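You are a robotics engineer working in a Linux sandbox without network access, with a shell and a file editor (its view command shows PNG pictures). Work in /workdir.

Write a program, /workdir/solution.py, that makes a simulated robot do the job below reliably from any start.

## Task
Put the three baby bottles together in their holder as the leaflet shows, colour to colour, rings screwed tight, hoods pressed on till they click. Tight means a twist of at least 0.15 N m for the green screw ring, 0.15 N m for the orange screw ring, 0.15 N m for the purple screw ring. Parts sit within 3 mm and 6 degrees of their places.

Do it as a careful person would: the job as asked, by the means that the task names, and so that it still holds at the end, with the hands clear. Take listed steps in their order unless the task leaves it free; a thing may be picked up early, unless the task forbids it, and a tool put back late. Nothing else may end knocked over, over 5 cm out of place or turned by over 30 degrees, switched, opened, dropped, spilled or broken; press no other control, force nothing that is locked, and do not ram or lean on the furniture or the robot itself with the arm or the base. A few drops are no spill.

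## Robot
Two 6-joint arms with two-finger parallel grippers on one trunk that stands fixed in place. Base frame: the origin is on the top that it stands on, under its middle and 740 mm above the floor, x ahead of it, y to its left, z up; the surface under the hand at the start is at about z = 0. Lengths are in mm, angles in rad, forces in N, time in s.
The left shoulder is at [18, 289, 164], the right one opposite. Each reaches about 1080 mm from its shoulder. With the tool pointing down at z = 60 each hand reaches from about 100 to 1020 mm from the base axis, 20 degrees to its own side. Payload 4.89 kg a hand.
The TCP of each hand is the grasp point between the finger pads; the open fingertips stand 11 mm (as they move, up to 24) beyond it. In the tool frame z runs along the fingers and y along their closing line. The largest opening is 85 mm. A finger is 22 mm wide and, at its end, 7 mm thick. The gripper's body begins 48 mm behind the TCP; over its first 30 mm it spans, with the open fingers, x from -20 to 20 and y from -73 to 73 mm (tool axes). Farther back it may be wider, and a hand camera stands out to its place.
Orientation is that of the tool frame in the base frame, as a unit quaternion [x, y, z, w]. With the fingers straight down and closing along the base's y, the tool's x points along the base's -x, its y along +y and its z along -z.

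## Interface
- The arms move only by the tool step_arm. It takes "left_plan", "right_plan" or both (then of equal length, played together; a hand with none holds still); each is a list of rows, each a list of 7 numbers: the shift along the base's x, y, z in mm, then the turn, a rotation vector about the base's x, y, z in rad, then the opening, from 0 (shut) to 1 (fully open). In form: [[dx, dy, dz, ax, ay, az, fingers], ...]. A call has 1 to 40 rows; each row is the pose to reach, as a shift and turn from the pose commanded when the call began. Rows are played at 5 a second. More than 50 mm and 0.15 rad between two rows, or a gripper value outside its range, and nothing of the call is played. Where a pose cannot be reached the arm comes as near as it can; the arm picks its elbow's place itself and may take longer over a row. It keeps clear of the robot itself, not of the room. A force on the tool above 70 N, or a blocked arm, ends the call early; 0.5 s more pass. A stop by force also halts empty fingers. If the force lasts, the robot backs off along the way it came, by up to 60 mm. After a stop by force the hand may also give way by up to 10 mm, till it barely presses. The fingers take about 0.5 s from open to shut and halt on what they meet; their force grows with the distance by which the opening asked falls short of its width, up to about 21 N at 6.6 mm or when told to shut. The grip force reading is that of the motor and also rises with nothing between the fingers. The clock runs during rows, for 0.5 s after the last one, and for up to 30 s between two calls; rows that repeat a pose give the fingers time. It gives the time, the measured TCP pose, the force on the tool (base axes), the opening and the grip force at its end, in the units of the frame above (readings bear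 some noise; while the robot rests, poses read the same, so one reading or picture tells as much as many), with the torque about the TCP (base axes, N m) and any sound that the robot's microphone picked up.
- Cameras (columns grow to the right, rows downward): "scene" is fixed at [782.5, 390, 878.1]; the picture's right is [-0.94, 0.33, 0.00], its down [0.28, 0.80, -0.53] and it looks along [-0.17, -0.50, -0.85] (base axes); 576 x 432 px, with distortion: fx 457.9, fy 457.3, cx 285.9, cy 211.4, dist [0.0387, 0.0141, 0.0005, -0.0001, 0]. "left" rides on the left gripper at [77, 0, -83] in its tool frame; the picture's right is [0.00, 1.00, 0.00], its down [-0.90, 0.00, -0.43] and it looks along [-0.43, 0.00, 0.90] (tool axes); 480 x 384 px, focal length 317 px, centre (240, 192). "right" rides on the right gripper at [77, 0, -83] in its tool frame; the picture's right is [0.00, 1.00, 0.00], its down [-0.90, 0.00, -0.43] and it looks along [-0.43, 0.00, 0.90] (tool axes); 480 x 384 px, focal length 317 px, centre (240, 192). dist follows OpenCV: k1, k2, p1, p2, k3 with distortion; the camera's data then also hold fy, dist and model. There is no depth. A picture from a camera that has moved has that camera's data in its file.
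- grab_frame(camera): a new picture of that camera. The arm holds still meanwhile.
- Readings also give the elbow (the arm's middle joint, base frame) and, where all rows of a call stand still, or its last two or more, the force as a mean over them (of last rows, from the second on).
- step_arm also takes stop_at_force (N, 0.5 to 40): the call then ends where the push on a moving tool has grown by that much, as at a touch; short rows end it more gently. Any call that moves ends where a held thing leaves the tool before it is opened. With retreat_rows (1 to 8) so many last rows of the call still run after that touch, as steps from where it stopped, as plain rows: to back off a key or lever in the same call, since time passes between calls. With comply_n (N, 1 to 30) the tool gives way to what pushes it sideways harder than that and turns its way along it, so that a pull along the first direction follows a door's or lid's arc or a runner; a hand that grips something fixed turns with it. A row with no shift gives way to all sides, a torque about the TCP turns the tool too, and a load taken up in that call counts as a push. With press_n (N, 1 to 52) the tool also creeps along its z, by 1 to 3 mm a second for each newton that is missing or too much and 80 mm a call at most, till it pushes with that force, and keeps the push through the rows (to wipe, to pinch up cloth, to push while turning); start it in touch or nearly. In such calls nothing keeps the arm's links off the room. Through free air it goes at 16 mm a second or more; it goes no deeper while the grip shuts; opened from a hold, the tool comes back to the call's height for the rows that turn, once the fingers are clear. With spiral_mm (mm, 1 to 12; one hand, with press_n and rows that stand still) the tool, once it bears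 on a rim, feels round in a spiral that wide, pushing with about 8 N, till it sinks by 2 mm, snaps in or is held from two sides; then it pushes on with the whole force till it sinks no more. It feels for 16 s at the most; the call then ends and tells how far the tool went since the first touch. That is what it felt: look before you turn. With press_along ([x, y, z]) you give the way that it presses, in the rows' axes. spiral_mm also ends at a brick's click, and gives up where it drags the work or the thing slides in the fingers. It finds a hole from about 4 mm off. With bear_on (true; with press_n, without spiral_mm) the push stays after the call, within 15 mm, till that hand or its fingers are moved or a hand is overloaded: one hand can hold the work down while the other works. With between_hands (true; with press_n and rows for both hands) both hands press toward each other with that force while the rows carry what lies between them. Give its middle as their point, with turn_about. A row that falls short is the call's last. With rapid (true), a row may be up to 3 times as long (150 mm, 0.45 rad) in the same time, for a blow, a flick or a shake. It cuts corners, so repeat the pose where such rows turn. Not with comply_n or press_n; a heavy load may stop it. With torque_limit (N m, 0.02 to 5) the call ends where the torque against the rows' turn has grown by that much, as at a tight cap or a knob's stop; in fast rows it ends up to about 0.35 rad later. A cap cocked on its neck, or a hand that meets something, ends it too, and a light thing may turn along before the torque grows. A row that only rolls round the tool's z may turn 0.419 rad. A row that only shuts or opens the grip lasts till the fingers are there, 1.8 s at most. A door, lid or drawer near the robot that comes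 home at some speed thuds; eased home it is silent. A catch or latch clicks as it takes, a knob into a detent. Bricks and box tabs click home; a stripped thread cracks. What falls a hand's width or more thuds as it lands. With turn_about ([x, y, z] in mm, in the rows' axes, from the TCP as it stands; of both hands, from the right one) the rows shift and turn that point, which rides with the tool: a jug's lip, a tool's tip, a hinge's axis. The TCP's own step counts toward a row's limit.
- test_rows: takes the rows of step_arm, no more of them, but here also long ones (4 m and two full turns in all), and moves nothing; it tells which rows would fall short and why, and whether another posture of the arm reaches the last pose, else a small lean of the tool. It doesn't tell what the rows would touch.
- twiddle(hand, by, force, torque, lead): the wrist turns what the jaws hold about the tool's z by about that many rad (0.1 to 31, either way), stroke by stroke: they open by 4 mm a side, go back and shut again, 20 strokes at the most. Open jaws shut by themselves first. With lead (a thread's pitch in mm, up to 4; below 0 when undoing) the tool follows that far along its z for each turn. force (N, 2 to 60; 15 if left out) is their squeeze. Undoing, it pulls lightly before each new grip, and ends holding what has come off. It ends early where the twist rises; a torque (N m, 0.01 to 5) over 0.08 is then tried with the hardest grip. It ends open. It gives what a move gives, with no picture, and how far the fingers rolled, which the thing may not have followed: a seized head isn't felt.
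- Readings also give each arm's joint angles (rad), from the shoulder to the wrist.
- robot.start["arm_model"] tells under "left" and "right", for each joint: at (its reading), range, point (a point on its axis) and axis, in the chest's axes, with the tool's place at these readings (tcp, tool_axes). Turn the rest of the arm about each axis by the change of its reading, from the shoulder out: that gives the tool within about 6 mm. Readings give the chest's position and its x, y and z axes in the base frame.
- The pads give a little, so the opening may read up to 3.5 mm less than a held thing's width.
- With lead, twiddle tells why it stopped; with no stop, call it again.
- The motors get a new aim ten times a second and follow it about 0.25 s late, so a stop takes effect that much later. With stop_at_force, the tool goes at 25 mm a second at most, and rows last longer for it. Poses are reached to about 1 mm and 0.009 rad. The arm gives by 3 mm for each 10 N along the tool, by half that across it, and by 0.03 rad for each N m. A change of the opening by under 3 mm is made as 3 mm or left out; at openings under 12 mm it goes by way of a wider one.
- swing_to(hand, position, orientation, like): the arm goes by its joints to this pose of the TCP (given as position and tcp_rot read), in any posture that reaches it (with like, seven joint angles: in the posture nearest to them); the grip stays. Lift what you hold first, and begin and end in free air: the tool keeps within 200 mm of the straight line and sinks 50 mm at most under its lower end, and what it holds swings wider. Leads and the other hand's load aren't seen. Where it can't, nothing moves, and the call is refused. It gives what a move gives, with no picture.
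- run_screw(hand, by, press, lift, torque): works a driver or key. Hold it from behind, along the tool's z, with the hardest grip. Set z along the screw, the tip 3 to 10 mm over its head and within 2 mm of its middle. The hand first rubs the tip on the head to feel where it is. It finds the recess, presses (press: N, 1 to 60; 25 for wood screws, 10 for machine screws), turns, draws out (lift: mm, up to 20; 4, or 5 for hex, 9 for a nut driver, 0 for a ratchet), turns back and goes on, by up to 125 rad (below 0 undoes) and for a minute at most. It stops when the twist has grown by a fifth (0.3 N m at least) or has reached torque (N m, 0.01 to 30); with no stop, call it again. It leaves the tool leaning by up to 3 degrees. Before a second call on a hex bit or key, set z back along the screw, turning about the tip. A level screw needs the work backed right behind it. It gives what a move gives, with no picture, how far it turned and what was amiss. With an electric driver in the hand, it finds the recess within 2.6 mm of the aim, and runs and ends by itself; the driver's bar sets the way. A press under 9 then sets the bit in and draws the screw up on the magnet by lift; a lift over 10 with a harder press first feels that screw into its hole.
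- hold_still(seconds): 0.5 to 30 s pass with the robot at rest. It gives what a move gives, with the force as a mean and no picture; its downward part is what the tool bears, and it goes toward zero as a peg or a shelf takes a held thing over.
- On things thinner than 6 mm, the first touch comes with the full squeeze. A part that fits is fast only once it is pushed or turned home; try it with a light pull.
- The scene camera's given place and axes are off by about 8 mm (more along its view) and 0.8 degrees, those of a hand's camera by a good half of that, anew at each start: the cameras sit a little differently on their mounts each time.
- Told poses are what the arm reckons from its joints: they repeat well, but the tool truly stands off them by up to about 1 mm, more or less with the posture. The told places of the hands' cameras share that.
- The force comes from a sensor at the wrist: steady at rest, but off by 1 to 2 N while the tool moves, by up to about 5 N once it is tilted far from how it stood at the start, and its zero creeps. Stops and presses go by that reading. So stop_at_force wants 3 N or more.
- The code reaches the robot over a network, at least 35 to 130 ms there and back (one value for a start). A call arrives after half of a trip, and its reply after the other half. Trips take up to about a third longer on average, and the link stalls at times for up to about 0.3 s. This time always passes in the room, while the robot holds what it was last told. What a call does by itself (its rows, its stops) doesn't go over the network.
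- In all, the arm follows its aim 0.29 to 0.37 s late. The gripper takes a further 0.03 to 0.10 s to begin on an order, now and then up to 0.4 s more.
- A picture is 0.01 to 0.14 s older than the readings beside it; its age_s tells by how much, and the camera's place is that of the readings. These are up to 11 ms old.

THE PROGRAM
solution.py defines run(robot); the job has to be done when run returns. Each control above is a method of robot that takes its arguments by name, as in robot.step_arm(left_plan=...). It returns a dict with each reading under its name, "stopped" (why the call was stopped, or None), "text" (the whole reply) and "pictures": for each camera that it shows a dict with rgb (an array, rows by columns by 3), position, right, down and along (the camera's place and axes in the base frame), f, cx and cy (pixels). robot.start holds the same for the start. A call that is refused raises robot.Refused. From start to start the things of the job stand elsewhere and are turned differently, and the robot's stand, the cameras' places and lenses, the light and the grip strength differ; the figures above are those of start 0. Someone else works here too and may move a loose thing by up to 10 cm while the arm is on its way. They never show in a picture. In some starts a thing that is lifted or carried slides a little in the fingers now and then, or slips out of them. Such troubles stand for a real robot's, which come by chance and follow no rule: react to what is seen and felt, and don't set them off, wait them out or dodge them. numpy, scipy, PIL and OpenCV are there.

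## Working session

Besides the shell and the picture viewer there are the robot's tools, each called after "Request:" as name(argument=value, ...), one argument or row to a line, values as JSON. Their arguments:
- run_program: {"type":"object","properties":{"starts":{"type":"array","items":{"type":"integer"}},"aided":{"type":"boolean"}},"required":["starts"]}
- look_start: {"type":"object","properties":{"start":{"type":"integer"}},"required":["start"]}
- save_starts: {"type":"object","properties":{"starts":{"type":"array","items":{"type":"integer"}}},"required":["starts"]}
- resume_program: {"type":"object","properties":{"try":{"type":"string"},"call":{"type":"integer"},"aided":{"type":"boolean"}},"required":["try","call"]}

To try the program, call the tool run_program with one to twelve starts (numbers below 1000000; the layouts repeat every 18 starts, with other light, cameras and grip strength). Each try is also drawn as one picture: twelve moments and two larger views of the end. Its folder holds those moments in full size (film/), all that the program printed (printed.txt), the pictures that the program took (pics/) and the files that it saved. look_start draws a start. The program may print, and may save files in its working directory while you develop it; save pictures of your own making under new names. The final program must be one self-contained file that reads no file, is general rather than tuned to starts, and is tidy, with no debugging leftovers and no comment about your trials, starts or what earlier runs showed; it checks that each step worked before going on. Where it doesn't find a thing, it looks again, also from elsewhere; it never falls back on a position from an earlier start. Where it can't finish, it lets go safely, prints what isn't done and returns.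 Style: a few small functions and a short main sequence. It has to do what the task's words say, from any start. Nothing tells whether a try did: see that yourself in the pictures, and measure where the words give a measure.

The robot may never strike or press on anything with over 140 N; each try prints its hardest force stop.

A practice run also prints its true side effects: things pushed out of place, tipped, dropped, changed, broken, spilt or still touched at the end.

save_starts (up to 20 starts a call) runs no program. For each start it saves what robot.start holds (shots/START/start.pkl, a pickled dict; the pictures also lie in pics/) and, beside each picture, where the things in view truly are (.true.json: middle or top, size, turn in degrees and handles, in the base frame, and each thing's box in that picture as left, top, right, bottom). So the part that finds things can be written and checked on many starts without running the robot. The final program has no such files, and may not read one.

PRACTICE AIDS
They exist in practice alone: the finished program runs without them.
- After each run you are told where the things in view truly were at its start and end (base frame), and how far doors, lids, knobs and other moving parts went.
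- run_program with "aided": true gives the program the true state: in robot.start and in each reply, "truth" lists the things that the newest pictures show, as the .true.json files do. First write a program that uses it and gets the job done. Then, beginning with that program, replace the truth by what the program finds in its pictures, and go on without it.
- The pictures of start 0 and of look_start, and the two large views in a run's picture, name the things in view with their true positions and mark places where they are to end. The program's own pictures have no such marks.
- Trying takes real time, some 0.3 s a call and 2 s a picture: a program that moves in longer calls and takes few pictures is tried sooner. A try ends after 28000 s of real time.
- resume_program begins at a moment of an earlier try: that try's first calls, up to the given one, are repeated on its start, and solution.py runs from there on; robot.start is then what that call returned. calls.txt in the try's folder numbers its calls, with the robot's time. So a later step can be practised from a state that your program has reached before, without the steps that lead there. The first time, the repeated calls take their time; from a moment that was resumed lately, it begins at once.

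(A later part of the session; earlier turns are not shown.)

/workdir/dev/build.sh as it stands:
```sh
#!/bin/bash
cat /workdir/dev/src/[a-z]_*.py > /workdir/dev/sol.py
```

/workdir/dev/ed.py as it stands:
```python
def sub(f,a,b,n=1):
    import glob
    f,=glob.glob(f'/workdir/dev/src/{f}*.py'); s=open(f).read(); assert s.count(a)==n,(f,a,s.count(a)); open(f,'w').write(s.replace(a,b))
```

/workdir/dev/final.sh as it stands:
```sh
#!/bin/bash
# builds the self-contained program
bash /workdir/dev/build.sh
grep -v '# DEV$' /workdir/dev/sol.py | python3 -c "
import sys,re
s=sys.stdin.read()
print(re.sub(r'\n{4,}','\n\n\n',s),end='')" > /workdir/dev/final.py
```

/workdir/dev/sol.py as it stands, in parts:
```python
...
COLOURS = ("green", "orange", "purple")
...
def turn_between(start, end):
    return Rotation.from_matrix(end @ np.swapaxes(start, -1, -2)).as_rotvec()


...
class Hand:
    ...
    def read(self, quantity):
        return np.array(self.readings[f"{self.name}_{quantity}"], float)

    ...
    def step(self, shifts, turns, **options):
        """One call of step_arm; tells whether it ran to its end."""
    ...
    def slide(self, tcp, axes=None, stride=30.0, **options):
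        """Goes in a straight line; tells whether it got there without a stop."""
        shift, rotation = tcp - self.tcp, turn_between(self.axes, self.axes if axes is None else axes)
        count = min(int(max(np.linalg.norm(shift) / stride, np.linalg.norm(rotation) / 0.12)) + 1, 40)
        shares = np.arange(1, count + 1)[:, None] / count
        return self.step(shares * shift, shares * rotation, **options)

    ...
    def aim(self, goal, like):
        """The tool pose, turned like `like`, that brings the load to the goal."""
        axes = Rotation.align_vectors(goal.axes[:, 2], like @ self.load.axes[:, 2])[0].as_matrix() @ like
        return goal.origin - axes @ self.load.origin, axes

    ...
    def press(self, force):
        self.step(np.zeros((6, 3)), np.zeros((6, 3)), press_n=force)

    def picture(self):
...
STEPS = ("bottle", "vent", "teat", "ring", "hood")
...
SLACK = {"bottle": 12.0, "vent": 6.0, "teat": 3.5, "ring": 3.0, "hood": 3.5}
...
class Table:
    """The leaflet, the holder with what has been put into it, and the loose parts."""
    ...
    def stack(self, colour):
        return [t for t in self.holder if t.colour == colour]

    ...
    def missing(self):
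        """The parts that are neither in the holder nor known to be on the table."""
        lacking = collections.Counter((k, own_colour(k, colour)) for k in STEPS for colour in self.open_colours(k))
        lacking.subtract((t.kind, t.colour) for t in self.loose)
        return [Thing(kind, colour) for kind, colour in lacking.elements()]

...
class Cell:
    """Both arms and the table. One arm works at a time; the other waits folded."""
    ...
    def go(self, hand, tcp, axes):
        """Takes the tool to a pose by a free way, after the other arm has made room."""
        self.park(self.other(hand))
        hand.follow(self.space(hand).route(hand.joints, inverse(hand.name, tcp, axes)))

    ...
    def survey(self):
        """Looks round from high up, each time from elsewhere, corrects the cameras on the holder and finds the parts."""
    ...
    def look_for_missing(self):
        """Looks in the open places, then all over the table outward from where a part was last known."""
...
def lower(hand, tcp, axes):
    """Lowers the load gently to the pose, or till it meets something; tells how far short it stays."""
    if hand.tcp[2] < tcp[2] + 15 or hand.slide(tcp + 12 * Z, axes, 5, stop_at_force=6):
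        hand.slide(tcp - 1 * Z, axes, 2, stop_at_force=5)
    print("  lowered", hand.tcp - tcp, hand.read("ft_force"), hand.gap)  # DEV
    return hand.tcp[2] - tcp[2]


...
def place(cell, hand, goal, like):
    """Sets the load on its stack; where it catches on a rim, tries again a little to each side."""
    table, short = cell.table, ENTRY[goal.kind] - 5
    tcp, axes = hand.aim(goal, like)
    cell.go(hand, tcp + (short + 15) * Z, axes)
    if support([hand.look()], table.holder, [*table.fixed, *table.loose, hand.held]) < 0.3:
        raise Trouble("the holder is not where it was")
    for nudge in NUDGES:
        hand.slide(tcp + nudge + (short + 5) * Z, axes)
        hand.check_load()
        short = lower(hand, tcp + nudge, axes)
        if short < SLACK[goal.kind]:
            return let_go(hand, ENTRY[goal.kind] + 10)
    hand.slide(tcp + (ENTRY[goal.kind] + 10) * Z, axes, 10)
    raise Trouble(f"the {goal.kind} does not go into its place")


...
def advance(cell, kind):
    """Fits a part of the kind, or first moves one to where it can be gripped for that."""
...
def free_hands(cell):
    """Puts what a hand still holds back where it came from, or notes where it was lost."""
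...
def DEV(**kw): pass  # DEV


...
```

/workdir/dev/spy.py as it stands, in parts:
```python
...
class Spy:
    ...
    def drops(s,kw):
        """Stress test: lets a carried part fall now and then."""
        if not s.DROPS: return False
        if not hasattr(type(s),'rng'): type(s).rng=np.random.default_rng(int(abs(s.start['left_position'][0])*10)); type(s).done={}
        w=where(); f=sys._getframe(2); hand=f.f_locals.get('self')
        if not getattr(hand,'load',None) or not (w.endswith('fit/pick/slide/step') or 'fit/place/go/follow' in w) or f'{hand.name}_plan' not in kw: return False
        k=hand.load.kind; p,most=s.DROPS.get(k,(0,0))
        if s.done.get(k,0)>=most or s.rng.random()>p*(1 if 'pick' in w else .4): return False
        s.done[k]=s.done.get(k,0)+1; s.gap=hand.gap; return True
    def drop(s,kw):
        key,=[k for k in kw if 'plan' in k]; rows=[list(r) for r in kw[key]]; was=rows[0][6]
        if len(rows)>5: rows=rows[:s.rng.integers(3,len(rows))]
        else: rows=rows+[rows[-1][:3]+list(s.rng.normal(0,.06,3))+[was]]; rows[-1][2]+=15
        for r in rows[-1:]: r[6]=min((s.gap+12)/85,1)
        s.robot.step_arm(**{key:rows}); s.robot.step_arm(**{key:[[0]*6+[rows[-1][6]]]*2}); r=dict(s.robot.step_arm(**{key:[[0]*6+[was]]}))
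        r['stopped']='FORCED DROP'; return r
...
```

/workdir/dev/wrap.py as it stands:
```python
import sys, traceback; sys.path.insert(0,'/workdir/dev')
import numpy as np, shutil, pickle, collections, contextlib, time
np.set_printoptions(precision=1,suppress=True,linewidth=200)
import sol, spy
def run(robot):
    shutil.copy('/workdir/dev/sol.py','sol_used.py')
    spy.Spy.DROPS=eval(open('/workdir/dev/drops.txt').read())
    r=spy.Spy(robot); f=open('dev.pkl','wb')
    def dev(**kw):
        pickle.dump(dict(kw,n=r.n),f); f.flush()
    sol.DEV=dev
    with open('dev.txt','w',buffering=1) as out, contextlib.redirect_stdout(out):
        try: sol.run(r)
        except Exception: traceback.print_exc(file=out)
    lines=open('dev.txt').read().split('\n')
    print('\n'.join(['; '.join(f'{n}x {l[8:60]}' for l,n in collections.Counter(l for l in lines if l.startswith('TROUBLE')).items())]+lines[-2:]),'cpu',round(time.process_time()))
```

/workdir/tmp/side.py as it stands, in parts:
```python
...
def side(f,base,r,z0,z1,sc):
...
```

Request:
resume_program(
  try="023_start12",
  call=522,
  aided=true,
)

```text
start 12: the program ran to its end; ended at 1180 s after 48 calls; force stops 4, the hardest at 70 N; side effects: none; picture: runs/024_start12/film.png
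truly, at the start (base frame, mm): bottle holder middle [390.0, 67.0, 19.0], turned 115.0 degrees; green banded bottle middle [227.0, 361.0, 55.0], turned -155.0 degrees; vent tube middle [329.0, 271.0, 11.0], turned 102.0 degrees; rubber teat middle [661.0, -99.0, 22.0], turned -142.0 degrees; orange banded bottle middle [540.0, -85.0, 55.0], turned -133.0 degrees; vent tube middle [266.0, 247.0, 11.0], turned -174.0 degrees; rubber teat middle [618.0, -135.0, 22.0], turned -139.0 degrees; purple banded bottle middle [592.0, -1.0, 55.0], turned -143.0 degrees; vent tube middle [153.0, 312.0, 11.0], turned -79.0 degrees; rubber teat middle [137.0, 45.0, 22.0], turned -17.0 degrees; green screw ring middle [233.0, 177.0, 11.0], turned -135.0 degrees; green bottle hood middle [117.0, 230.0, 23.0], turned 135.0 degrees; orange screw ring middle [191.0, 219.0, 11.0], turned -135.0 degrees; orange bottle hood middle [145.0, 173.0, 23.0], turned 135.0 degrees; purple screw ring middle [187.0, 131.0, 11.0], turned 135.0 degrees; purple bottle hood middle [74.0, 187.0, 23.0], turned -45.0 degrees
truly, at the end (base frame, mm): bottle holder middle [391.0, 66.0, 19.0], turned 115.0 degrees; green banded bottle middle [423.0, -12.0, 67.0], turned -160.0 degrees; vent tube middle [353.0, 140.0, 89.0], turned -180.0 degrees; rubber teat middle [424.0, -12.0, 146.0], turned -143.0 degrees; orange banded bottle middle [387.0, 63.0, 67.0], turned -54.0 degrees; vent tube middle [387.0, 64.0, 89.0], turned 94.0 degrees; rubber teat middle [387.0, 63.0, 146.0], turned -140.0 degrees; purple banded bottle middle [352.0, 140.0, 67.0], turned -151.0 degrees; vent tube middle [423.0, -12.0, 89.0], turned -9.0 degrees; rubber teat middle [353.0, 139.0, 146.0], turned -86.0 degrees; green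 screw ring middle [233.0, 177.0, 11.0], turned -135.0 degrees; green bottle hood middle [117.0, 230.0, 23.0], turned 135.0 degrees; orange screw ring middle [191.0, 219.0, 11.0], turned -135.0 degrees; orange bottle hood middle [145.0, 173.0, 23.0], turned 135.0 degrees; purple screw ring middle [211.0, 6.0, 11.0], turned -123.0 degrees; purple bottle hood middle [74.0, 187.0, 23.0], turned -45.0 degrees
40.2] [ 0.04 -0.41 -0.41] [-1.4  0.1 10.9] [ 0.2  -0.03 -0.01] 0.0 1071.8 stopped in row 3 (left hand): the force on the tool changed by as much []
     after [ 0.5  0.2 39.8] [ 0.04 -0.41 -0.41] [-2.1 -0.9 14.8] [0.15 0.07 0.01] 0.0 1074.1  []
press14 [0, -1.5, 0] catch [ 1.1 -2.1 40.2] [ 0.29 -0.36  0.16] [-0.8  0.8 11.3] [ 0.17  0.15 -0.02] 0.0 1079.1 stopped in row 3 (left hand): the force on the tool changed by as much []
     after [ 0.3 -1.7 39.9] [-0.09 -0.07  0.25] [ 0.1 -0.5 13. ] [0.21 0.02 0.03] 0.0 1081.5  []
press14 [-2, 2, 0] catch [-1.2 -0.3 40.2] [-0.19 -0.31  0.16] [-1.1 -0.7 11.6] [ 0.23  0.04 -0.01] 0.0 1086.4 stopped in row 3 (left hand): the force on the tool changed by as much []
     after [-1.5  0.2 39.8] [ 0.15 -0.18  0.16] [ 0.6 -3.5 14.2] [ 0.15  0.03 -0.01] 0.0 1088.8  []
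comply [0, 0, 0] catch [ 0.  -0.6 40.5] [-0.3  -0.54 -0.32] [-1.1  0.1 11.2] [ 0.2  -0.01  0.  ] 0.0 1093.7 stopped in row 3 (left hand): the force on the tool changed by as much []
     after [-0.8 -0.2 41.6] [-0.02 -0.16 -0.32] [-0.4 -0.5  8.7] [0.22 0.03 0.01] 0.0 1096.1  []
comply [0, -1.5, 0] catch [ 1.2 -2.  39.9] [ 0.52 -0.46  0.16] [-1.8  0.3 11. ] [ 0.12  0.05 -0.04] 0.0 1101.2 stopped in row 3 (left hand): the force on the tool changed by as much []
     after [-0.1 -1.5 41.6] [ 0.54 -0.3   0.16] [-1.6 -1.2  8.8] [ 0.08  0.01 -0.02] 0.0 1103.6  []
comply [-2, 2, 0] catch [-2.   0.9 44.5] [-0.23 -0.63  0.16] [-0.1 -1.2  2.9] [ 0.21  0.04 -0.01] 0.0 1108.9 stopped in row 3 (left hand): the force on the tool changed by as much []
     after [-1.7  0.7 42.2] [-0.24 -0.79  0.16] [-0.6 -0.6  7.4] [0.18 0.04 0.  ] 0.0 1111.2  []
spiral [0, 0, 0] catch [ 0.8 -0.7 40. ] [ 0.06 -0.25  0.32] [-0.9  0.1 10.7] [ 0.24  0.03 -0.01] 0.0 1116.5 stopped in row 3 (left hand): the force on the tool changed by as much []
     after [-0.9  0.4 41.9] [0.09 0.07 0.32] [ 1.8 -1.5  8.1] [ 0.2   0.04 -0.01] 0.0 1133.4  []
spiral [0, -1.5, 0] catch [ 0.6 -1.6 40.4] [ 0.45 -0.37 -0.16] [-1.5  0.  10.4] [ 0.23 -0.06 -0.02] 0.0 1138.6 stopped in row 3 (left hand): the force on the tool changed by as much []
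     after [-2.5 -1.6 42.5] [ 0.16 -0.02 -0.16] [ 1.2 -0.5  7.4] [ 0.25 -0.03 -0.01] 0.0 1155.5  []
spiral [-2, 2, 0] catch [-2.4  0.3 44.5] [ 0.04 -0.41 -0.09] [-0.9 -1.3  4.1] [ 0.14  0.03 -0.01] 0.0 1161.1 stopped in row 4 (left hand): the force on the tool changed by as much []
     after [-2.1  2.9 42.4] [-0.14 -0.56 -0.16] [-0.5 -3.1  8. ] [0.15 0.02 0.  ] 0.0 1178.0  []
```

```bash
cd /workdir; cat > solution.py <<'E'
import sys; sys.path.insert(0,'/workdir/dev')
import numpy as np, contextlib, traceback
np.set_printoptions(precision=1,suppress=True,linewidth=200)
import sol
from sol import *
class Done(BaseException): pass
def experiment(cell,h,goal,like):
    base,axes=h.aim(goal,like); cell.go(h,base+68*Z,axes)
    def show(tag): print('X',tag,h.tcp-base,np.degrees(turn_between(axes,h.axes)),h.read('ft_force'),h.gap,h.readings['time_s'],(h.readings['stopped'] or '')[:50])
    still=lambda n,**o: h.step(np.zeros((n,3)),np.zeros((n,3)),**o)
    for name,o in (('press12',dict(press_n=12)),('comply',dict(press_n=8,comply_n=1)),('spiral',dict(press_n=8,spiral_mm=4))):
        for off in ([0,0,0],[1.5,0,0],[-1.5,0,0],[0,-1.5,0],[0,2,0],[2.5,-2.5,0]):
            h.slide(base+off+18*Z,axes,15); h.slide(base+off-1*Z,axes,2,stop_at_force=5); show(f'{name} {off} catch')
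            if h.tcp[2]-base[2]>2.5:
                still(8,press_along=[0,0,-1],**o); show('     after')
                if name=='spiral': print('X',h.readings['text'][:200].split('time_s')[0].replace('\n',' '))
            h.slide(h.tcp+16*Z,stride=5)
    raise Done
def run(robot):
    places=Table.places; Table.places=lambda s,k:[g for g in places(s,k) if g.colour=='green']
    Table.open_colours=lambda s,k:[c for c in COLOURS if k not in [t.kind for t in s.stack(c)]]
    with open('dev.txt','w',buffering=1) as out, contextlib.redirect_stdout(out):
        try:
            cell=Cell(robot); cell.survey()
            for kind in STEPS[:4]:
                if kind=='ring': sol.place=experiment
                while not any(t.kind==kind for t in cell.table.stack('green')):
                    try:
                        free_hands(cell)
                        if cell.table.missing(): cell.look_for_missing()
                        advance(cell,kind)
                    except Trouble as t: print('TROUBLE',t)
        except Done: pass
        except Exception: traceback.print_exc(file=out)
E
```

```text
(no output)
```

Request:
run_program(
  starts=[12],
)

```text
start 12: the program ran to its end; ended at 391 s after 188 calls; force stops 0; side effects: daycare green ring is still touched; picture: runs/025_start12/film.png
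truly, at the start (base frame, mm): bottle holder middle [390.0, 67.0, 19.0], turned 115.0 degrees; green banded bottle middle [227.0, 361.0, 55.0], turned -155.0 degrees; vent tube middle [329.0, 271.0, 11.0], turned 102.0 degrees; rubber teat middle [661.0, -99.0, 22.0], turned -142.0 degrees; orange banded bottle middle [540.0, -85.0, 55.0], turned -133.0 degrees; vent tube middle [266.0, 247.0, 11.0], turned -174.0 degrees; rubber teat middle [618.0, -135.0, 22.0], turned -139.0 degrees; purple banded bottle middle [592.0, -1.0, 55.0], turned -143.0 degrees; vent tube middle [153.0, 312.0, 11.0], turned -79.0 degrees; rubber teat middle [137.0, 45.0, 22.0], turned -17.0 degrees; green screw ring middle [233.0, 177.0, 11.0], turned -135.0 degrees; green bottle hood middle [117.0, 230.0, 23.0], turned 135.0 degrees; orange screw ring middle [191.0, 219.0, 11.0], turned -135.0 degrees; orange bottle hood middle [145.0, 173.0, 23.0], turned 135.0 degrees; purple screw ring middle [187.0, 131.0, 11.0], turned 135.0 degrees; purple bottle hood middle [74.0, 187.0, 23.0], turned -45.0 degrees
truly, at the end (base frame, mm): bottle holder middle [390.0, 66.0, 19.0], turned 114.0 degrees; green banded bottle middle [422.0, -15.0, 84.0], turned -159.0 degrees; rubber teat middle [661.0, -99.0, 22.0], turned -142.0 degrees; orange banded bottle middle [540.0, -85.0, 55.0], turned -133.0 degrees; vent tube middle [266.0, 247.0, 11.0], turned -174.0 degrees; rubber teat middle [618.0, -135.0, 22.0], turned -139.0 degrees; purple banded bottle middle [592.0, -1.0, 55.0], turned -143.0 degrees; vent tube middle [153.0, 312.0, 11.0], turned -79.0 degrees; rubber teat middle [426.0, -17.0, 163.0], turned -23.0 degrees; green screw ring middle [424.0, -17.0, 145.0], turned -172.0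 degrees; green bottle hood middle [117.0, 230.0, 23.0], turned 135.0 degrees; orange screw ring middle [191.0, 219.0, 11.0], turned -135.0 degrees; orange bottle hood middle [145.0, 173.0, 23.0], turned 135.0 degrees; purple screw ring middle [187.0, 131.0, 11.0], turned 135.0 degrees; purple bottle hood middle [74.0, 187.0, 23.0], turned -45.0 degrees; bottle set leaflet middle [188.0, -252.0, 133.0], turned 129.0 degrees
```

```bash
cd /workdir; grep "^X\|TROUBLE\|Error" runs/025_start12/dev.txt | sed 's/ \+/ /g; s/stopped in row.*//'
```

```text
X press12 [0, 0, 0] catch [0.3 0.7 8.5] [-0.1 -0.1 -0.3] [ 0. 0.8 -0.3] 47.1 295.1 
X after [ 0.8 0.6 -0.1] [-0.1 -0.3 -0.3] [-0.3 3.2 12.7] 47.1 297.4 
X press12 [1.5, 0, 0] catch [1.2 0.9 0.4] [-0.3 -0.2 0.1] [-1. 2.7 1.9] 47.1 302.7 
X press12 [-1.5, 0, 0] catch [-1.8 0.3 0.4] [-0.1 -0.3 0.1] [3. 0.7 2.7] 47.1 308.1 
X press12 [0, -1.5, 0] catch [-0.4 -1.3 0.4] [0.3 0.3 0. ] [0. 1.6 0.4] 47.1 313.5 
X press12 [0, 2, 0] catch [-0. 1.4 0.3] [-0.1 -0. 0.1] [-0.6 -0.5 1. ] 47.1 318.8 
X press12 [2.5, -2.5, 0] catch [ 3. -1.9 0.8] [ 0.1 -0.1 0.1] [-0.2 0.9 0.7] 47.1 324.3 
X comply [0, 0, 0] catch [-0.4 -0.3 0.4] [ 0.1 -0.1 0.1] [0.8 0.8 0.8] 47.1 329.8 
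X comply [1.5, 0, 0] catch [0.7 0. 0.5] [ 0.3 -0. -0.3] [-0.9 -0.4 2.8] 47.1 335.1 
X comply [-1.5, 0, 0] catch [-1.8 0. 0.1] [-0.1 -0.3 0.2] [2.7 0.1 1.3] 47.1 340.4 
X comply [0, -1.5, 0] catch [-0.1 -1.2 0.5] [-0.1 0.1 0.2] [-0.2 2.6 3.1] 47.1 345.8 
X comply [0, 2, 0] catch [-0.1 1.1 0.4] [-0.2 0.1 -0.3] [-0.5 -0.8 1. ] 47.1 351.6 
X comply [2.5, -2.5, 0] catch [ 2.7 -2.2 0.9] [ 0.3 -0. 0.3] [-0.7 1.3 0.3] 47.1 357.1 
X spiral [0, 0, 0] catch [ 0.3 -0.6 0.4] [ 0. -0. -0.2] [ 1.6 -0.5 0.9] 47.1 362.6 
X spiral [1.5, 0, 0] catch [ 1. -0.6 0.5] [ 0. -0.3 0.4] [-0.3 0.5 0.1] 47.1 368.1 
X spiral [-1.5, 0, 0] catch [-1.2 -0.6 0.5] [-0. -0.2 -0.1] [1.7 0.2 0.7] 47.1 373.7 
X spiral [0, -1.5, 0] catch [ 0.1 -1.3 0.5] [ 0.2 0.1 -0.1] [-0.2 1.1 2.7] 47.1 379.1 
X spiral [0, 2, 0] catch [-0. 1.6 0.5] [-0.1 -0.1 -0.1] [ 0.3 -3.1 0.9] 47.1 384.3 
X spiral [2.5, -2.5, 0] catch [ 2.3 -1.8 1.1] [-0.2 -0.2 0.4] [-1.1 2.5 0.7] 47.1 389.8 
```

```bash
cd /workdir; python - <<'E'
import sys; sys.path.insert(0,'dev')
from ed import sub
sub('f','''        self.step(np.zeros((6, 3)), np.zeros((6, 3)), press_n=force)
''','''        self.step(np.zeros((6, 3)), np.zeros((6, 3)), press_n=force, press_along=[0, 0, -1])
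''')
sub('i','''    """Sets the load on its stack; where it catches on a rim, tries again a little to each side."""''',
'''    """Sets the load on its stack; pushes it over a tight spot and, where it meets a rim, tries a little to each side."""''')
sub('i','''        if short < SLACK[goal.kind]:
''','''        if SLACK[goal.kind] < short < 11.5:
            hand.press(12)
            short = hand.tcp[2] - tcp[2]
            print("  pushed", hand.tcp - tcp, hand.read("ft_force"), hand.gap)  # DEV
        if short < SLACK[goal.kind]:
''')
s=open('dev/spy.py').read()
s=s.replace("list(s.rng.normal(0,.06,3))","list(s.rng.uniform(-.08,.08,3))")
s=s.replace("s.rng.random()>p*(1 if 'pick' in w else .4)","s.rng.random()>p*(.4 if 'pick' in w else 1)")
open('dev/spy.py','w').write(s)
E
cat dev/drops.txt; bash dev/final.sh; cp dev/wrap.py solution.py; cd dev; python -c "import sol, final; print('ok')"
```

```text
{'bottle':(.3,1),'vent':(.4,1),'teat':(.5,2),'ring':(.7,3),'hood':(.7,3)}
ok
```

Request:
run_program(
  starts=[14,15,16,17],
  aided=true,
)

```text
start 14: the program ran to its end; ended at 2836 s after 1320 calls; force stops 0; side effects: daycare green hood on the floor; picture: runs/026_start14/film.png
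truly, at the start (base frame, mm): bottle holder middle [514.0, -113.0, 19.0], turned 7.0 degrees; green banded bottle middle [670.0, 237.0, 55.0], turned -169.0 degrees; vent tube middle [667.0, 137.0, 11.0], turned 39.0 degrees; rubber teat middle [653.0, -361.0, 22.0], turned -159.0 degrees; orange banded bottle middle [571.0, -438.0, 55.0], turned -48.0 degrees; vent tube middle [609.0, 61.0, 11.0], turned 133.0 degrees; rubber teat middle [574.0, -360.0, 22.0], turned -177.0 degrees; purple banded bottle middle [622.0, -262.0, 55.0], turned -174.0 degrees; vent tube middle [581.0, 242.0, 11.0], turned -143.0 degrees; rubber teat middle [377.0, 102.0, 22.0], turned 80.0 degrees; green screw ring middle [540.0, 110.0, 11.0], turned -180.0 degrees; green bottle hood middle [495.0, 230.0, 23.0], turned 90.0 degrees; orange screw ring middle [540.0, 170.0, 11.0], turned 90.0 degrees; orange bottle hood middle [470.0, 166.0, 23.0], turned 85.0 degrees; purple screw ring middle [461.0, 91.0, 11.0], turned -144.0 degrees; purple bottle hood middle [433.0, 245.0, 23.0], turned -95.0 degrees
truly, at the end (base frame, mm): bottle holder middle [516.0, -119.0, 19.0], turned 10.0 degrees; green banded bottle middle [434.0, -129.0, 67.0], turned 83.0 degrees; rubber teat middle [517.0, -115.0, 146.0], turned -85.0 degrees; orange banded bottle middle [516.0, -115.0, 67.0], turned -51.0 degrees; rubber teat middle [433.0, -129.0, 146.0], turned 136.0 degrees; purple banded bottle middle [599.0, -100.0, 67.0], turned 136.0 degrees; rubber teat middle [599.0, -99.0, 146.0], turned -84.0 degrees; green screw ring middle [434.0, -129.0, 122.0], turned -39.0 degrees; green bottle hood middle [1060.0, 84.0, -716.0], turned 177.0 degrees; orange screw ring middle [516.0, -115.0,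 122.0], turned 148.0 degrees; orange bottle hood middle [466.0, 168.0, 23.0], turned 83.0 degrees; purple screw ring middle [599.0, -100.0, 122.0], turned -113.0 degrees; purple bottle hood middle [433.0, 245.0, 23.0], turned -95.0 degrees
7x FORCED DROP; 1x the vent has slipped; 2x the fingers did not close on the teat; 2x a teat lies awkwardly; 8x a hood is nowhere to be seen
Stopped, as a hood is nowhere to be seen. Not done: fit the green hood, fit the orange hood, fit the purple hood.
 cpu 290

start 15: the program ran to its end; ended at 820 s after 415 calls; force stops 0; side effects: daycare orange teat is still touched; picture: runs/026_start15/film.png
truly, at the start (base frame, mm): bottle holder middle [580.0, -92.0, 19.0], turned 168.0 degrees; green banded bottle middle [660.0, 230.0, 55.0], turned 180.0 degrees; vent tube middle [671.0, 145.0, 11.0], turned 44.0 degrees; rubber teat middle [659.0, -338.0, 22.0], turned 172.0 degrees; orange banded bottle middle [612.0, -256.0, 55.0], turned 22.0 degrees; vent tube middle [609.0, 144.0, 11.0], turned 142.0 degrees; rubber teat middle [548.0, -352.0, 22.0], turned 171.0 degrees; purple banded bottle middle [637.0, -434.0, 55.0], turned 50.0 degrees; vent tube middle [581.0, 232.0, 11.0], turned -130.0 degrees; rubber teat middle [400.0, 171.0, 22.0], turned 89.0 degrees; green screw ring middle [540.0, 100.0, 11.0], turned -177.0 degrees; green bottle hood middle [495.0, 230.0, 23.0], turned 90.0 degrees; orange screw ring middle [641.0, 43.0, 11.0], turned 123.0 degrees; orange bottle hood middle [475.0, 170.0, 23.0], turned 90.0 degrees; purple screw ring middle [415.0, 80.0, 11.0], turned 27.0 degrees; purple bottle hood middle [431.0, 256.0, 23.0], turned 1.0 degrees
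truly, at the end (base frame, mm): bottle holder middle [580.0, -92.0, 19.0], turned 168.0 degrees; green banded bottle middle [662.0, -115.0, 67.0], turned 161.0 degrees; vent tube middle [662.0, -115.0, 89.0], turned -112.0 degrees; rubber teat middle [497.0, -78.0, 146.0], turned -158.0 degrees; orange banded bottle middle [579.0, -97.0, 67.0], turned 45.0 degrees; vent tube middle [579.0, -96.0, 89.0], turned -10.0 degrees; rubber teat middle [602.0, 283.0, 77.0], turned 79.0 degrees; purple banded bottle middle [497.0, -78.0, 67.0], turned 89.0 degrees; vent tube middle [497.0, -78.0, 89.0], turned -149.0 degrees; rubber teat middle [512.0, 69.0, 12.0], turned -137.0 degrees; green screw ring middle [540.0, 100.0, 11.0], turned -177.0 degrees; green bottle hood middle [495.0, 230.0, 23.0], turned 90.0 degrees; orange screw ring middle [641.0, 42.0, 11.0], turned 123.0 degrees; orange bottle hood middle [475.0, 170.0, 23.0], turned 90.0 degrees; purple screw ring middle [411.0, 80.0, 11.0], turned 26.0 degrees; purple bottle hood middle [431.0, 256.0, 23.0], turned 1.0 degrees
3x FORCED DROP; 2x the fingers did not close on the vent; 2x a vent lies awkwardly; 1x things at the teat are not as they were; 1x the fingers did not close on the teat; 1x a teat lies awkwardly; 8x no free way for the left arm
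Stopped, as no free way for the left arm. Not done: fit the green teat, fit the orange teat, fit the green ring, fit the orange ring, fit the purple ring, fit the green hood, fit the orange hood, fit the purple hood.
 cpu 152

start 16: the program ran to its end; ended at 1375 s after 685 calls; force stops 0; side effects: none; picture: runs/026_start16/film.png
truly, at the start (base frame, mm): bottle holder middle [380.0, -23.0, 19.0], turned 56.0 degrees; green banded bottle middle [232.0, 349.0, 55.0], turned -151.0 degrees; vent tube middle [320.0, 271.0, 11.0], turned 72.0 degrees; rubber teat middle [655.0, -81.0, 22.0], turned -136.0 degrees; orange banded bottle middle [529.0, -94.0, 55.0], turned -122.0 degrees; vent tube middle [268.0, 241.0, 11.0], turned -178.0 degrees; rubber teat middle [587.0, -153.0, 22.0], turned -158.0 degrees; purple banded bottle middle [574.0, -9.0, 55.0], turned -40.0 degrees; vent tube middle [166.0, 294.0, 11.0], turned -78.0 degrees; rubber teat middle [110.0, 71.0, 22.0], turned 116.0 degrees; green screw ring middle [316.0, 180.0, 11.0], turned -139.0 degrees; green bottle hood middle [117.0, 230.0, 23.0], turned 135.0 degrees; orange screw ring middle [191.0, 219.0, 11.0], turned -135.0 degrees; orange bottle hood middle [141.0, 156.0, 23.0], turned 139.0 degrees; purple screw ring middle [196.0, 92.0, 11.0], turned -128.0 degrees; purple bottle hood middle [74.0, 187.0, 23.0], turned -45.0 degrees
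truly, at the end (base frame, mm): bottle holder middle [380.0, -22.0, 19.0], turned 56.0 degrees; green banded bottle middle [331.0, -89.0, 67.0], turned -46.0 degrees; rubber teat middle [378.0, -21.0, 146.0], turned 140.0 degrees; orange banded bottle middle [378.0, -21.0, 67.0], turned -176.0 degrees; rubber teat middle [331.0, -89.0, 146.0], turned 126.0 degrees; purple banded bottle middle [424.0, 49.0, 67.0], turned -81.0 degrees; rubber teat middle [424.0, 49.0, 146.0], turned -22.0 degrees; green screw ring middle [331.0, -89.0, 122.0], turned -98.0 degrees; green bottle hood middle [117.0, 230.0, 23.0], turned 135.0 degrees; orange screw ring middle [378.0, -21.0, 122.0], turned -110.0 degrees; orange bottle hood middle [284.0, 10.0, 24.0], turned 138.0 degrees; purple screw ring middle [424.0, 49.0, 122.0], turned -57.0 degrees; purple bottle hood middle [-63.0, 324.0, 23.0], turned -33.0 degrees; bottle set leaflet middle [174.0, -244.0, 133.0], turned 123.0 degrees
8x FORCED DROP; 1x the teat has slipped; 1x the ring has slipped
Stopped, as FORCED DROP. Not done: fit the green hood, fit the orange hood, fit the purple hood.
 cpu 204

start 17: the program ran to its end; ended at 1783 s after 878 calls; force stops 0; side effects: none; picture: runs/026_start17/film.png
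truly, at the start (base frame, mm): bottle holder middle [576.0, -56.0, 19.0], turned -30.0 degrees; green banded bottle middle [665.0, 239.0, 55.0], turned -69.0 degrees; vent tube middle [679.0, 139.0, 11.0], turned 56.0 degrees; rubber teat middle [676.0, -351.0, 22.0], turned -173.0 degrees; orange banded bottle middle [576.0, -432.0, 55.0], turned -155.0 degrees; vent tube middle [617.0, 132.0, 11.0], turned 141.0 degrees; rubber teat middle [557.0, -352.0, 22.0], turned 177.0 degrees; purple banded bottle middle [623.0, -275.0, 55.0], turned -176.0 degrees; vent tube middle [573.0, 243.0, 11.0], turned -129.0 degrees; rubber teat middle [404.0, 167.0, 22.0], turned 81.0 degrees; green screw ring middle [540.0, 110.0, 11.0], turned -180.0 degrees; green bottle hood middle [495.0, 230.0, 23.0], turned 90.0 degrees; orange screw ring middle [540.0, 170.0, 11.0], turned 90.0 degrees; orange bottle hood middle [469.0, 128.0, 23.0], turned 79.0 degrees; purple screw ring middle [390.0, 52.0, 11.0], turned -25.0 degrees; purple bottle hood middle [431.0, 235.0, 23.0], turned 9.0 degrees
truly, at the end (base frame, mm): bottle holder middle [576.0, -57.0, 19.0], turned -30.0 degrees; green banded bottle middle [505.0, -13.0, 67.0], turned -163.0 degrees; orange banded bottle middle [579.0, -54.0, 67.0], turned -132.0 degrees; purple banded bottle middle [652.0, -95.0, 67.0], turned 84.0 degrees; green screw ring middle [505.0, -13.0, 122.0], turned 3.0 degrees; green bottle hood middle [505.0, -13.0, 150.0], turned 117.0 degrees; orange screw ring middle [579.0, -54.0, 122.0], turned 116.0 degrees; orange bottle hood middle [579.0, -54.0, 150.0], turned 85.0 degrees; purple screw ring middle [652.0, -95.0, 122.0], turned 35.0 degrees; purple bottle hood middle [652.0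, -95.0, 150.0], turned -10.0 degrees
1x the bottle has slipped; 1x a bottle lies awkwardly; 5x FORCED DROP; 1x the fingers did not close on the vent; 1x a vent lies awkwardly; 1x things at the vent are not as they were; 1x the teat has slipped; 2x the ring has slipped; 2x a ring lies awkwardly; 2x the hood has slipped
All three bottles are put together.
 cpu 308
```

```bash
cd /workdir; cat > dev/show.sh <<'E'
#!/bin/bash
grep -v "holder \[\|  load\|ring grip\|changed by as much\|torque grew\|^mount\|touch\|click\|stroke" /workdir/runs/$1/dev.txt | sed 's/next_step\///; s/advance\///; s/ \+/ /g' | cut -c1-120 | tail -n +16 | grep -v "verify.* 0.[01][0-9]*$"
E
chmod +x dev/show.sh; dev/show.sh 026_start15 | tail -n +8 | uniq -c | sed 's/^ *1 //'; echo; grep -n "holder \[" runs/026_start14/dev.txt | tr -s ' ' | tr '\n' ';'
```

```text
 verify bottle [-0.3 0.9 2.9] 0.4 0.66 0.9
plan bottle green left [660.6 228.2 55. ] [0. 0.] 10.4
 gripped 53.3 35.4
 lowered [0.1 0.1 0. ] [0.1 0.4 3.2] 53.3
 verify bottle [-0.4 -1.1 2.3] 0.2 0.74 0.97
plan vent purple left [582.2 230.2 11.8] [79. 19.] 8.5
 gripped 36.0 35.5
 lowered [-0.1 -0.2 -0.4] [-0.5 -0.6 2.9] 36.0
 verify vent [ 2.2 -1.1 1.6] 2.9 0.87 0.99
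plan vent orange left [609.4 142.8 11.8] [79. 24.] 4.3
 gripped 37.1 35.4
 lowered [-0.1 0.2 -0.7] [-0.1 1.7 -1.5] 37.1
 verify vent [0.7 0.4 1.8] 2.7 0.88 0.97
plan vent green left [671.3 144.5 11.8] [79. 34.] 8.3
 gripped 36.0 36.3
 [179] fit/place/go/follow/step: FORCED DROP []
TROUBLE FORCED DROP
look [661.2 106.2 0. ] [('vent', None)]
 found vent None [684.1 125.6 37. ] 180.0 0.82
plan vent None left [684.1 125.6 37. ] [180. 30.] 7.7
 gripped 30.2 35.0
TROUBLE the fingers did not close on the vent
plan vent None left [685.3 125.7 37. ] [180. 30.] 7.7
 gripped 30.2 36.4
TROUBLE the fingers did not close on the vent
plan vent None left [687.7 124.4 37. ] [180. 0.] pinch 24 [600. 270. 37.] 5.2
 gripped 9.7 36.0
 lowered [-0.1 0.3 0. ] [ 0.4 -0.1 0.5] 9.7
TROUBLE a vent lies awkwardly
plan vent None left [598.8 269.1 37. ] [180. 30.] 8.4
 gripped 35.3 35.1
 [241] set_down/lower/slide/step: stopped in row 6 (left hand): the held thing left the tool []
 lowered [ 0.1 -0.3 2.3] [-0.4 -0.3 3.6] 9.4
TROUBLE a vent lies awkwardly
plan vent green left [580. 266.2 11.8] [79. 19.] 8.0
 gripped 36.0 35.7
 lowered [ 0.1 -0.1 -0.3] [-1.1 -1.2 -0.8] 36.0
 verify vent [ 1.3 -0.4 2.3] 2.3 0.88 0.97
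plan teat purple right [ 547.5 -352.3 22. ] [0. 0.] 11.3
 gripped 23.8 4.3
 [285] fit/place/go/follow/step: FORCED DROP []
TROUBLE FORCED DROP
look [ 510.8 -148.9 0. ] [('teat', None)]
 found teat None [ 511.5 -151.3 11.5] 110.0 0.41
plan teat purple left [400.7 168.5 22. ] [0. 0.] 11.2
 [313] fit/pick/grip/step: stopped in row 1 (left hand): the held thing left the tool []
 gripped 24.1 4.8
 [315] fit/place/go/follow/step: FORCED DROP []
TROUBLE FORCED DROP
look [446.9 52.8 0. ] [('teat', None)]
 found teat None [512.2 68.3 11.5] 110.0 0.66
plan teat purple right [ 659.1 -338.2 22. ] [0. 0.] 11.1
 [346] fit/pick/grip/step: stopped in row 1 (right hand): the held thing left the tool []
 gripped 23.8 5.8
 lowered [-0. -0.6 -0.5] [-0.1 0.3 1.7] 23.8
 verify teat [-0.2 0.3 1.4] 2.0 0.74 0.91
plan teat orange right [ 511.5 -151.3 11.5] [110. 51.] -0.0
TROUBLE things at the teat are not as they were
plan teat None right [ 511.5 -146.4 11.5] [110. 30.] pinch 85 [600. 270. 11.5] 3.0
 [372] pick/grip/step: stopped in row 1 (right hand): the held thing left the tool []
 gripped 25.2 0.9
TROUBLE the fingers did not close on the teat
plan teat None right [ 512. -139.9 11.5] [110. 45.] pinch 85 [600. 270. 11.5] 1.3
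 [382] pick/grip/step: stopped in row 1 (right hand): the held thing left the tool []
 gripped 24.5 7.8
 [383] pick/slide/step: stopped in row 5 (right hand): the held thing left the tool []
 lowered [0.4 0.4 9.9] [1.8 2.8 1. ] 23.0
TROUBLE a teat lies awkwardly
plan teat orange left [598.7 278.8 11.5] [110. 35.] 6.3
 [408] fit/pick/grip/step: stopped in row 1 (left hand): the held thing left the tool []
 gripped 23.8 8.7
      8 TROUBLE no free way for the left arm
Stopped, as no free way for the left arm. Not done: fit the green teat, fit the orange teat, fit the green ring, fit the

18: holder [-0.1 -0.5 0. ] 0.9;25: holder [-0.1 -1.2 0. ] 0.87;32: holder [0.2 0.1 0. ] 0.82;39: holder [-0.2 0.5 0. ] 0.74;50: holder [ 0.1 -0.2 0. ] 0.73;57: holder [ 0.3 -0.2 -0. ] 0.78;71: holder [ 1.3 -4.9 -0. ] 0.78;78: holder [-0.5 1.2 -0. ] 0.74;85: holder [ 0.4 -0.7 0. ] 0.74;95: holder [-0.3 -1. 0. ] 0.77;105: holder [ 1. 0.6 -0. ] 0.7;110: holder [0.1 0. 0. ] 0.72;120: holder [-0.8 -0.5 -0. ] 0.77;132: holder [ 0.5 0.6 -0. ] 0.76;139: holder [-0.3 1. 0. ] 0.73;148: holder [ 0. 0.2 -0. ] 0.77;157: holder [-0.1 -0.1 0. ] 0.77;166: holder [ 0.3 0.2 -0. ] 0.77;173: holder [-1.2 0.3 0. ] 0.78;181: holder [ 1.2 -2.2 -0. ] 0.76;190: holder [-0.6 0.4 -0. ] 0.77;200: holder [ 0.8 -0.6 0. ] 0.72;209: holder [-1.4 0.6 -0. ] 0.71;217: holder [ 1.5 -0.4 0. ] 0.81;
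```

```bash
cd /workdir; dev/show.sh 026_start14 | tail -n +10 | grep -v "^look" | uniq -c | sed 's/^ *1 //'
```

```text
 gripped 54.0 36.6
 lowered [ 0.4 -0.7 0.1] [0. 0.7 3.2] 54.0
 verify bottle [ 0.3 -0.1 2. ] 0.2 0.76 0.9
plan vent green left [609.8 60.8 11.8] [79. 34.] 8.6
 gripped 36.0 36.3
 [133] fit/place/go/follow/step: FORCED DROP []
TROUBLE FORCED DROP
 found vent None [385.8 -21.5 11.8] 79.0 0.82
plan vent green left [667.8 136.2 11.8] [79. 34.] 8.6
 gripped 36.0 36.5
 lowered [ 0.4 0.2 -0.9] [ 0.4 -1.3 -2.4] 36.0
 verify vent [2.1 0. 1.3] 3.2 0.88 0.98
plan vent orange left [582.6 241.2 11.8] [79. 4.] 7.4
 gripped 36.0 36.9
 lowered [ 0.4 -0. -1.4] [ 0. 0.9 -1.4] 36.0
 verify vent [1.8 2.2 1.8] 3.4 0.88 0.98
plan vent None left [385.8 -21.5 11.8] [79. 30.] pinch 85 [270. 150. 11.8] 3.2
 gripped 23.6 36.4
TROUBLE the vent has slipped
 lowered [ 1.2 0.2 -0.6] [0.2 1.5 2.5] 5.6
 gone vent None [386.1 -21.9 11.8] 0.2
 found vent None [387.3 -94.9 11.8] 79.0 0.68
plan vent purple right [387.3 -94.9 11.8] [79. 24.] -0.2
 gripped 37.2 36.9
 lowered [-0.4 0.4 -1.2] [ 0.3 -1.4 0.9] 37.2
 verify vent [0.6 1. 2.7] 3.8 0.87 0.97
plan teat green right [ 575.4 -360.9 22. ] [0. 0.] 11.5
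 gripped 23.6 4.1
 lowered [ 0.1 0.2 -0.3] [-1. -1.1 1.9] 23.6
 verify teat [0.1 0.1 0.8] 0.8 0.7 0.92
plan teat orange right [ 654.9 -361. 22. ] [0. 0.] 11.1
 gripped 23.6 4.5
 [272] fit/place/go/follow/step: FORCED DROP []
TROUBLE FORCED DROP
 found teat None [ 547.8 -160.3 22. ] 0.0 0.41
plan teat orange left [377.4 102.1 22. ] [0. 0.] 11.1
 gripped 23.2 4.0
 [299] fit/place/go/follow/step: FORCED DROP []
TROUBLE FORCED DROP
 found teat None [379.1 101.3 11.5] 110.0 0.65
plan teat orange left [379.1 101.3 11.5] [110. 38.] -1.2
 gripped 42.0 0.1
TROUBLE the fingers did not close on the teat
plan teat orange left [379.9 100.7 11.5] [110. 38.] -1.2
 gripped 42.0 0.1
TROUBLE the fingers did not close on the teat
plan teat None right [ 547.8 -160.3 22. ] [ 0. 30.] pinch 85 [270. 150. 22.] 4.9
 gripped 26.8 19.0
 lowered [ 0. -0.6 -0.6] [-0.1 -0.5 0.7] 26.4
TROUBLE a teat lies awkwardly
plan teat orange left [269.8 150.2 22. ] [0. 0.] 11.3
 gripped 23.6 3.5
 lowered [ 0.9 0.5 -0.4] [-0.1 0.2 2.1] 23.6
 verify teat [ 1.4 -0.6 -1.4] 2.7 0.6 0.93
plan teat None left [380.1 100. 11.5] [110. 0.] pinch 46 [300. 180. 11.5] 5.7
 gripped 26.4 15.9
 lowered [ 0.3 -0.5 -0. ] [ 0.3 -0.3 1.9] 26.4
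TROUBLE a teat lies awkwardly
plan teat purple left [299.6 180. 11.5] [110. 36.] 3.2
 gripped 23.6 4.2
 lowered [ 0. 0.6 -1.1] [ 0.2 1.4 -1.5] 23.6
 verify teat [ 1.7 -0.1 1.5] 2.5 0.61 0.91
plan ring green right [541.9 109. 11. ] [0. 0.] 10.9
 gripped 47.2 36.7
 [434] fit/place/go/follow/step: FORCED DROP []
TROUBLE FORCED DROP
 found ring green [502.1 -23.6 11. ] 0.0 0.87
plan ring green right [502.1 -23.6 11. ] [0. 0.] 11.1
 gripped 48.0 36.4
 [458] fit/place/go/follow/step: FORCED DROP []
TROUBLE FORCED DROP
 found ring green [472.4 -34.8 11. ] 0.0 0.85
plan ring green right [472.4 -34.8 11. ] [0. 0.] 11.2
 gripped 47.6 36.3
 [480] fit/place/go/follow/step: FORCED DROP []
TROUBLE FORCED DROP
 found ring green [477.7 -27.2 11. ] 0.0 0.86
plan ring green right [477.7 -27.2 11. ] [0. 0.] 11.2
 gripped 48.8 36.9
 lowered [-0.6 -0.3 -0.2] [-1.5 -0.4 2.9] 48.8
 verify ring [-1.5 -0.5 1.1] 1.7 0.87 0.97
plan ring orange left [540.4 171.9 11. ] [0. 0.] 10.8
 gripped 47.6 36.6
 lowered [0.2 0. 7.9] [-0.2 -0.4 -0.1] 47.6
 pushed [-0.5 -0.6 -0.4] [-2.3 0.9 11.8] 47.6
 verify ring [-1.1 -0. 0.8] 0.7 0.89 0.89
plan ring purple right [461.6 89.7 11. ] [0. 0.] 10.8
 gripped 48.8 36.8
 lowered [0.2 0.6 4.3] [-0.8 -0.2 0.9] 48.8
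 pushed [0.9 0.2 0. ] [-2.3 0.3 9.3] 48.8
 verify ring [-2.3 -0.5 1.3] 0.6 0.88 0.97
plan hood green left [495.8 229.9 23. ] [0. 0.] 11.1
 gripped 46.4 11.1
 [659] fit/place/go/follow/step: FORCED DROP []
TROUBLE FORCED DROP
 verify hood [-1. 3.3 -6.4] 4.8 0.52 0.23
TROUBLE a hood is nowhere to be seen
 verify hood [ 1.7 3.6 -11.8] 7.1 0.67 0.28
TROUBLE a hood is nowhere to be seen
 verify hood [ 2.2 3.1 -7.2] 5.8 0.6 0.24
TROUBLE a hood is nowhere to be seen
 verify hood [ 2.5 3.3 -8. ] 6.9 0.61 0.26
TROUBLE a hood is nowhere to be seen
 verify hood [ 2.6 2.9 -6.9] 6.0 0.6 0.25
TROUBLE a hood is nowhere to be seen
 verify hood [ 0.7 3.4 -16.2] 9.0 0.7 0.29
TROUBLE a hood is nowhere to be seen
 verify hood [ 1.2 3.2 -13.6] 7.1 0.71 0.29
TROUBLE a hood is nowhere to be seen
 verify hood [ 1. 3.4 -14.6] 8.6 0.71 0.29
TROUBLE a hood is nowhere to be seen
Stopped, as a hood is nowhere to be seen. Not done: fit the green hood, fit the orange hood, fit the purple hood.
```

```bash
cd /workdir; ls; ls dev dev/src; cat dev/drops.txt; wc -l dev/src/*.py; cat dev/final.sh; cat dev/build.sh; cat dev/wrap.py
```

```text
dev
pics
runs
shots
solution.py
start0
tmp
dev:
__pycache__
build.sh
data.py
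drops.txt
ed.py
final.py
final.sh
inhand.py
kin.py
lib.py
rep.py
show.sh
sol.py
spy.py
src
u.py
vis0.py
wrap.py

dev/src:
a_geometry.py
b_arm.py
c_vision.py
d_find.py
e_plan.py
f_hand.py
g_table.py
h_cell.py
i_job.py
{'bottle':(.3,1),'vent':(.4,1),'teat':(.5,2),'ring':(.7,3),'hood':(.7,3)}
  213 dev/src/a_geometry.py
   84 dev/src/b_arm.py
  137 dev/src/c_vision.py
  174 dev/src/d_find.py
  124 dev/src/e_plan.py
   92 dev/src/f_hand.py
  125 dev/src/g_table.py
  128 dev/src/h_cell.py
  330 dev/src/i_job.py
 1407 total
#!/bin/bash
# builds the self-contained program
bash /workdir/dev/build.sh
grep -v '# DEV$' /workdir/dev/sol.py | python3 -c "
import sys,re
s=sys.stdin.read()
print(re.sub(r'\n{4,}','\n\n\n',s),end='')" > /workdir/dev/final.py
#!/bin/bash
cat /workdir/dev/src/[a-z]_*.py > /workdir/dev/sol.py
import sys, traceback; sys.path.insert(0,'/workdir/dev')
import numpy as np, shutil, pickle, collections, contextlib, time
np.set_printoptions(precision=1,suppress=True,linewidth=200)
import sol, spy
def run(robot):
    shutil.copy('/workdir/dev/sol.py','sol_used.py')
    spy.Spy.DROPS=eval(open('/workdir/dev/drops.txt').read())
    r=spy.Spy(robot); f=open('dev.pkl','wb')
    def dev(**kw):
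        pickle.dump(dict(kw,n=r.n),f); f.flush()
    sol.DEV=dev
    with open('dev.txt','w',buffering=1) as out, contextlib.redirect_stdout(out):
        try: sol.run(r)
        except Exception: traceback.print_exc(file=out)
    lines=open('dev.txt').read().split('\n')
    print('\n'.join(['; '.join(f'{n}x {l[8:60]}' for l,n in collections.Counter(l for l in lines if l.startswith('TROUBLE')).items())]+lines[-2:]),'cpu',round(time.process_time()))
```

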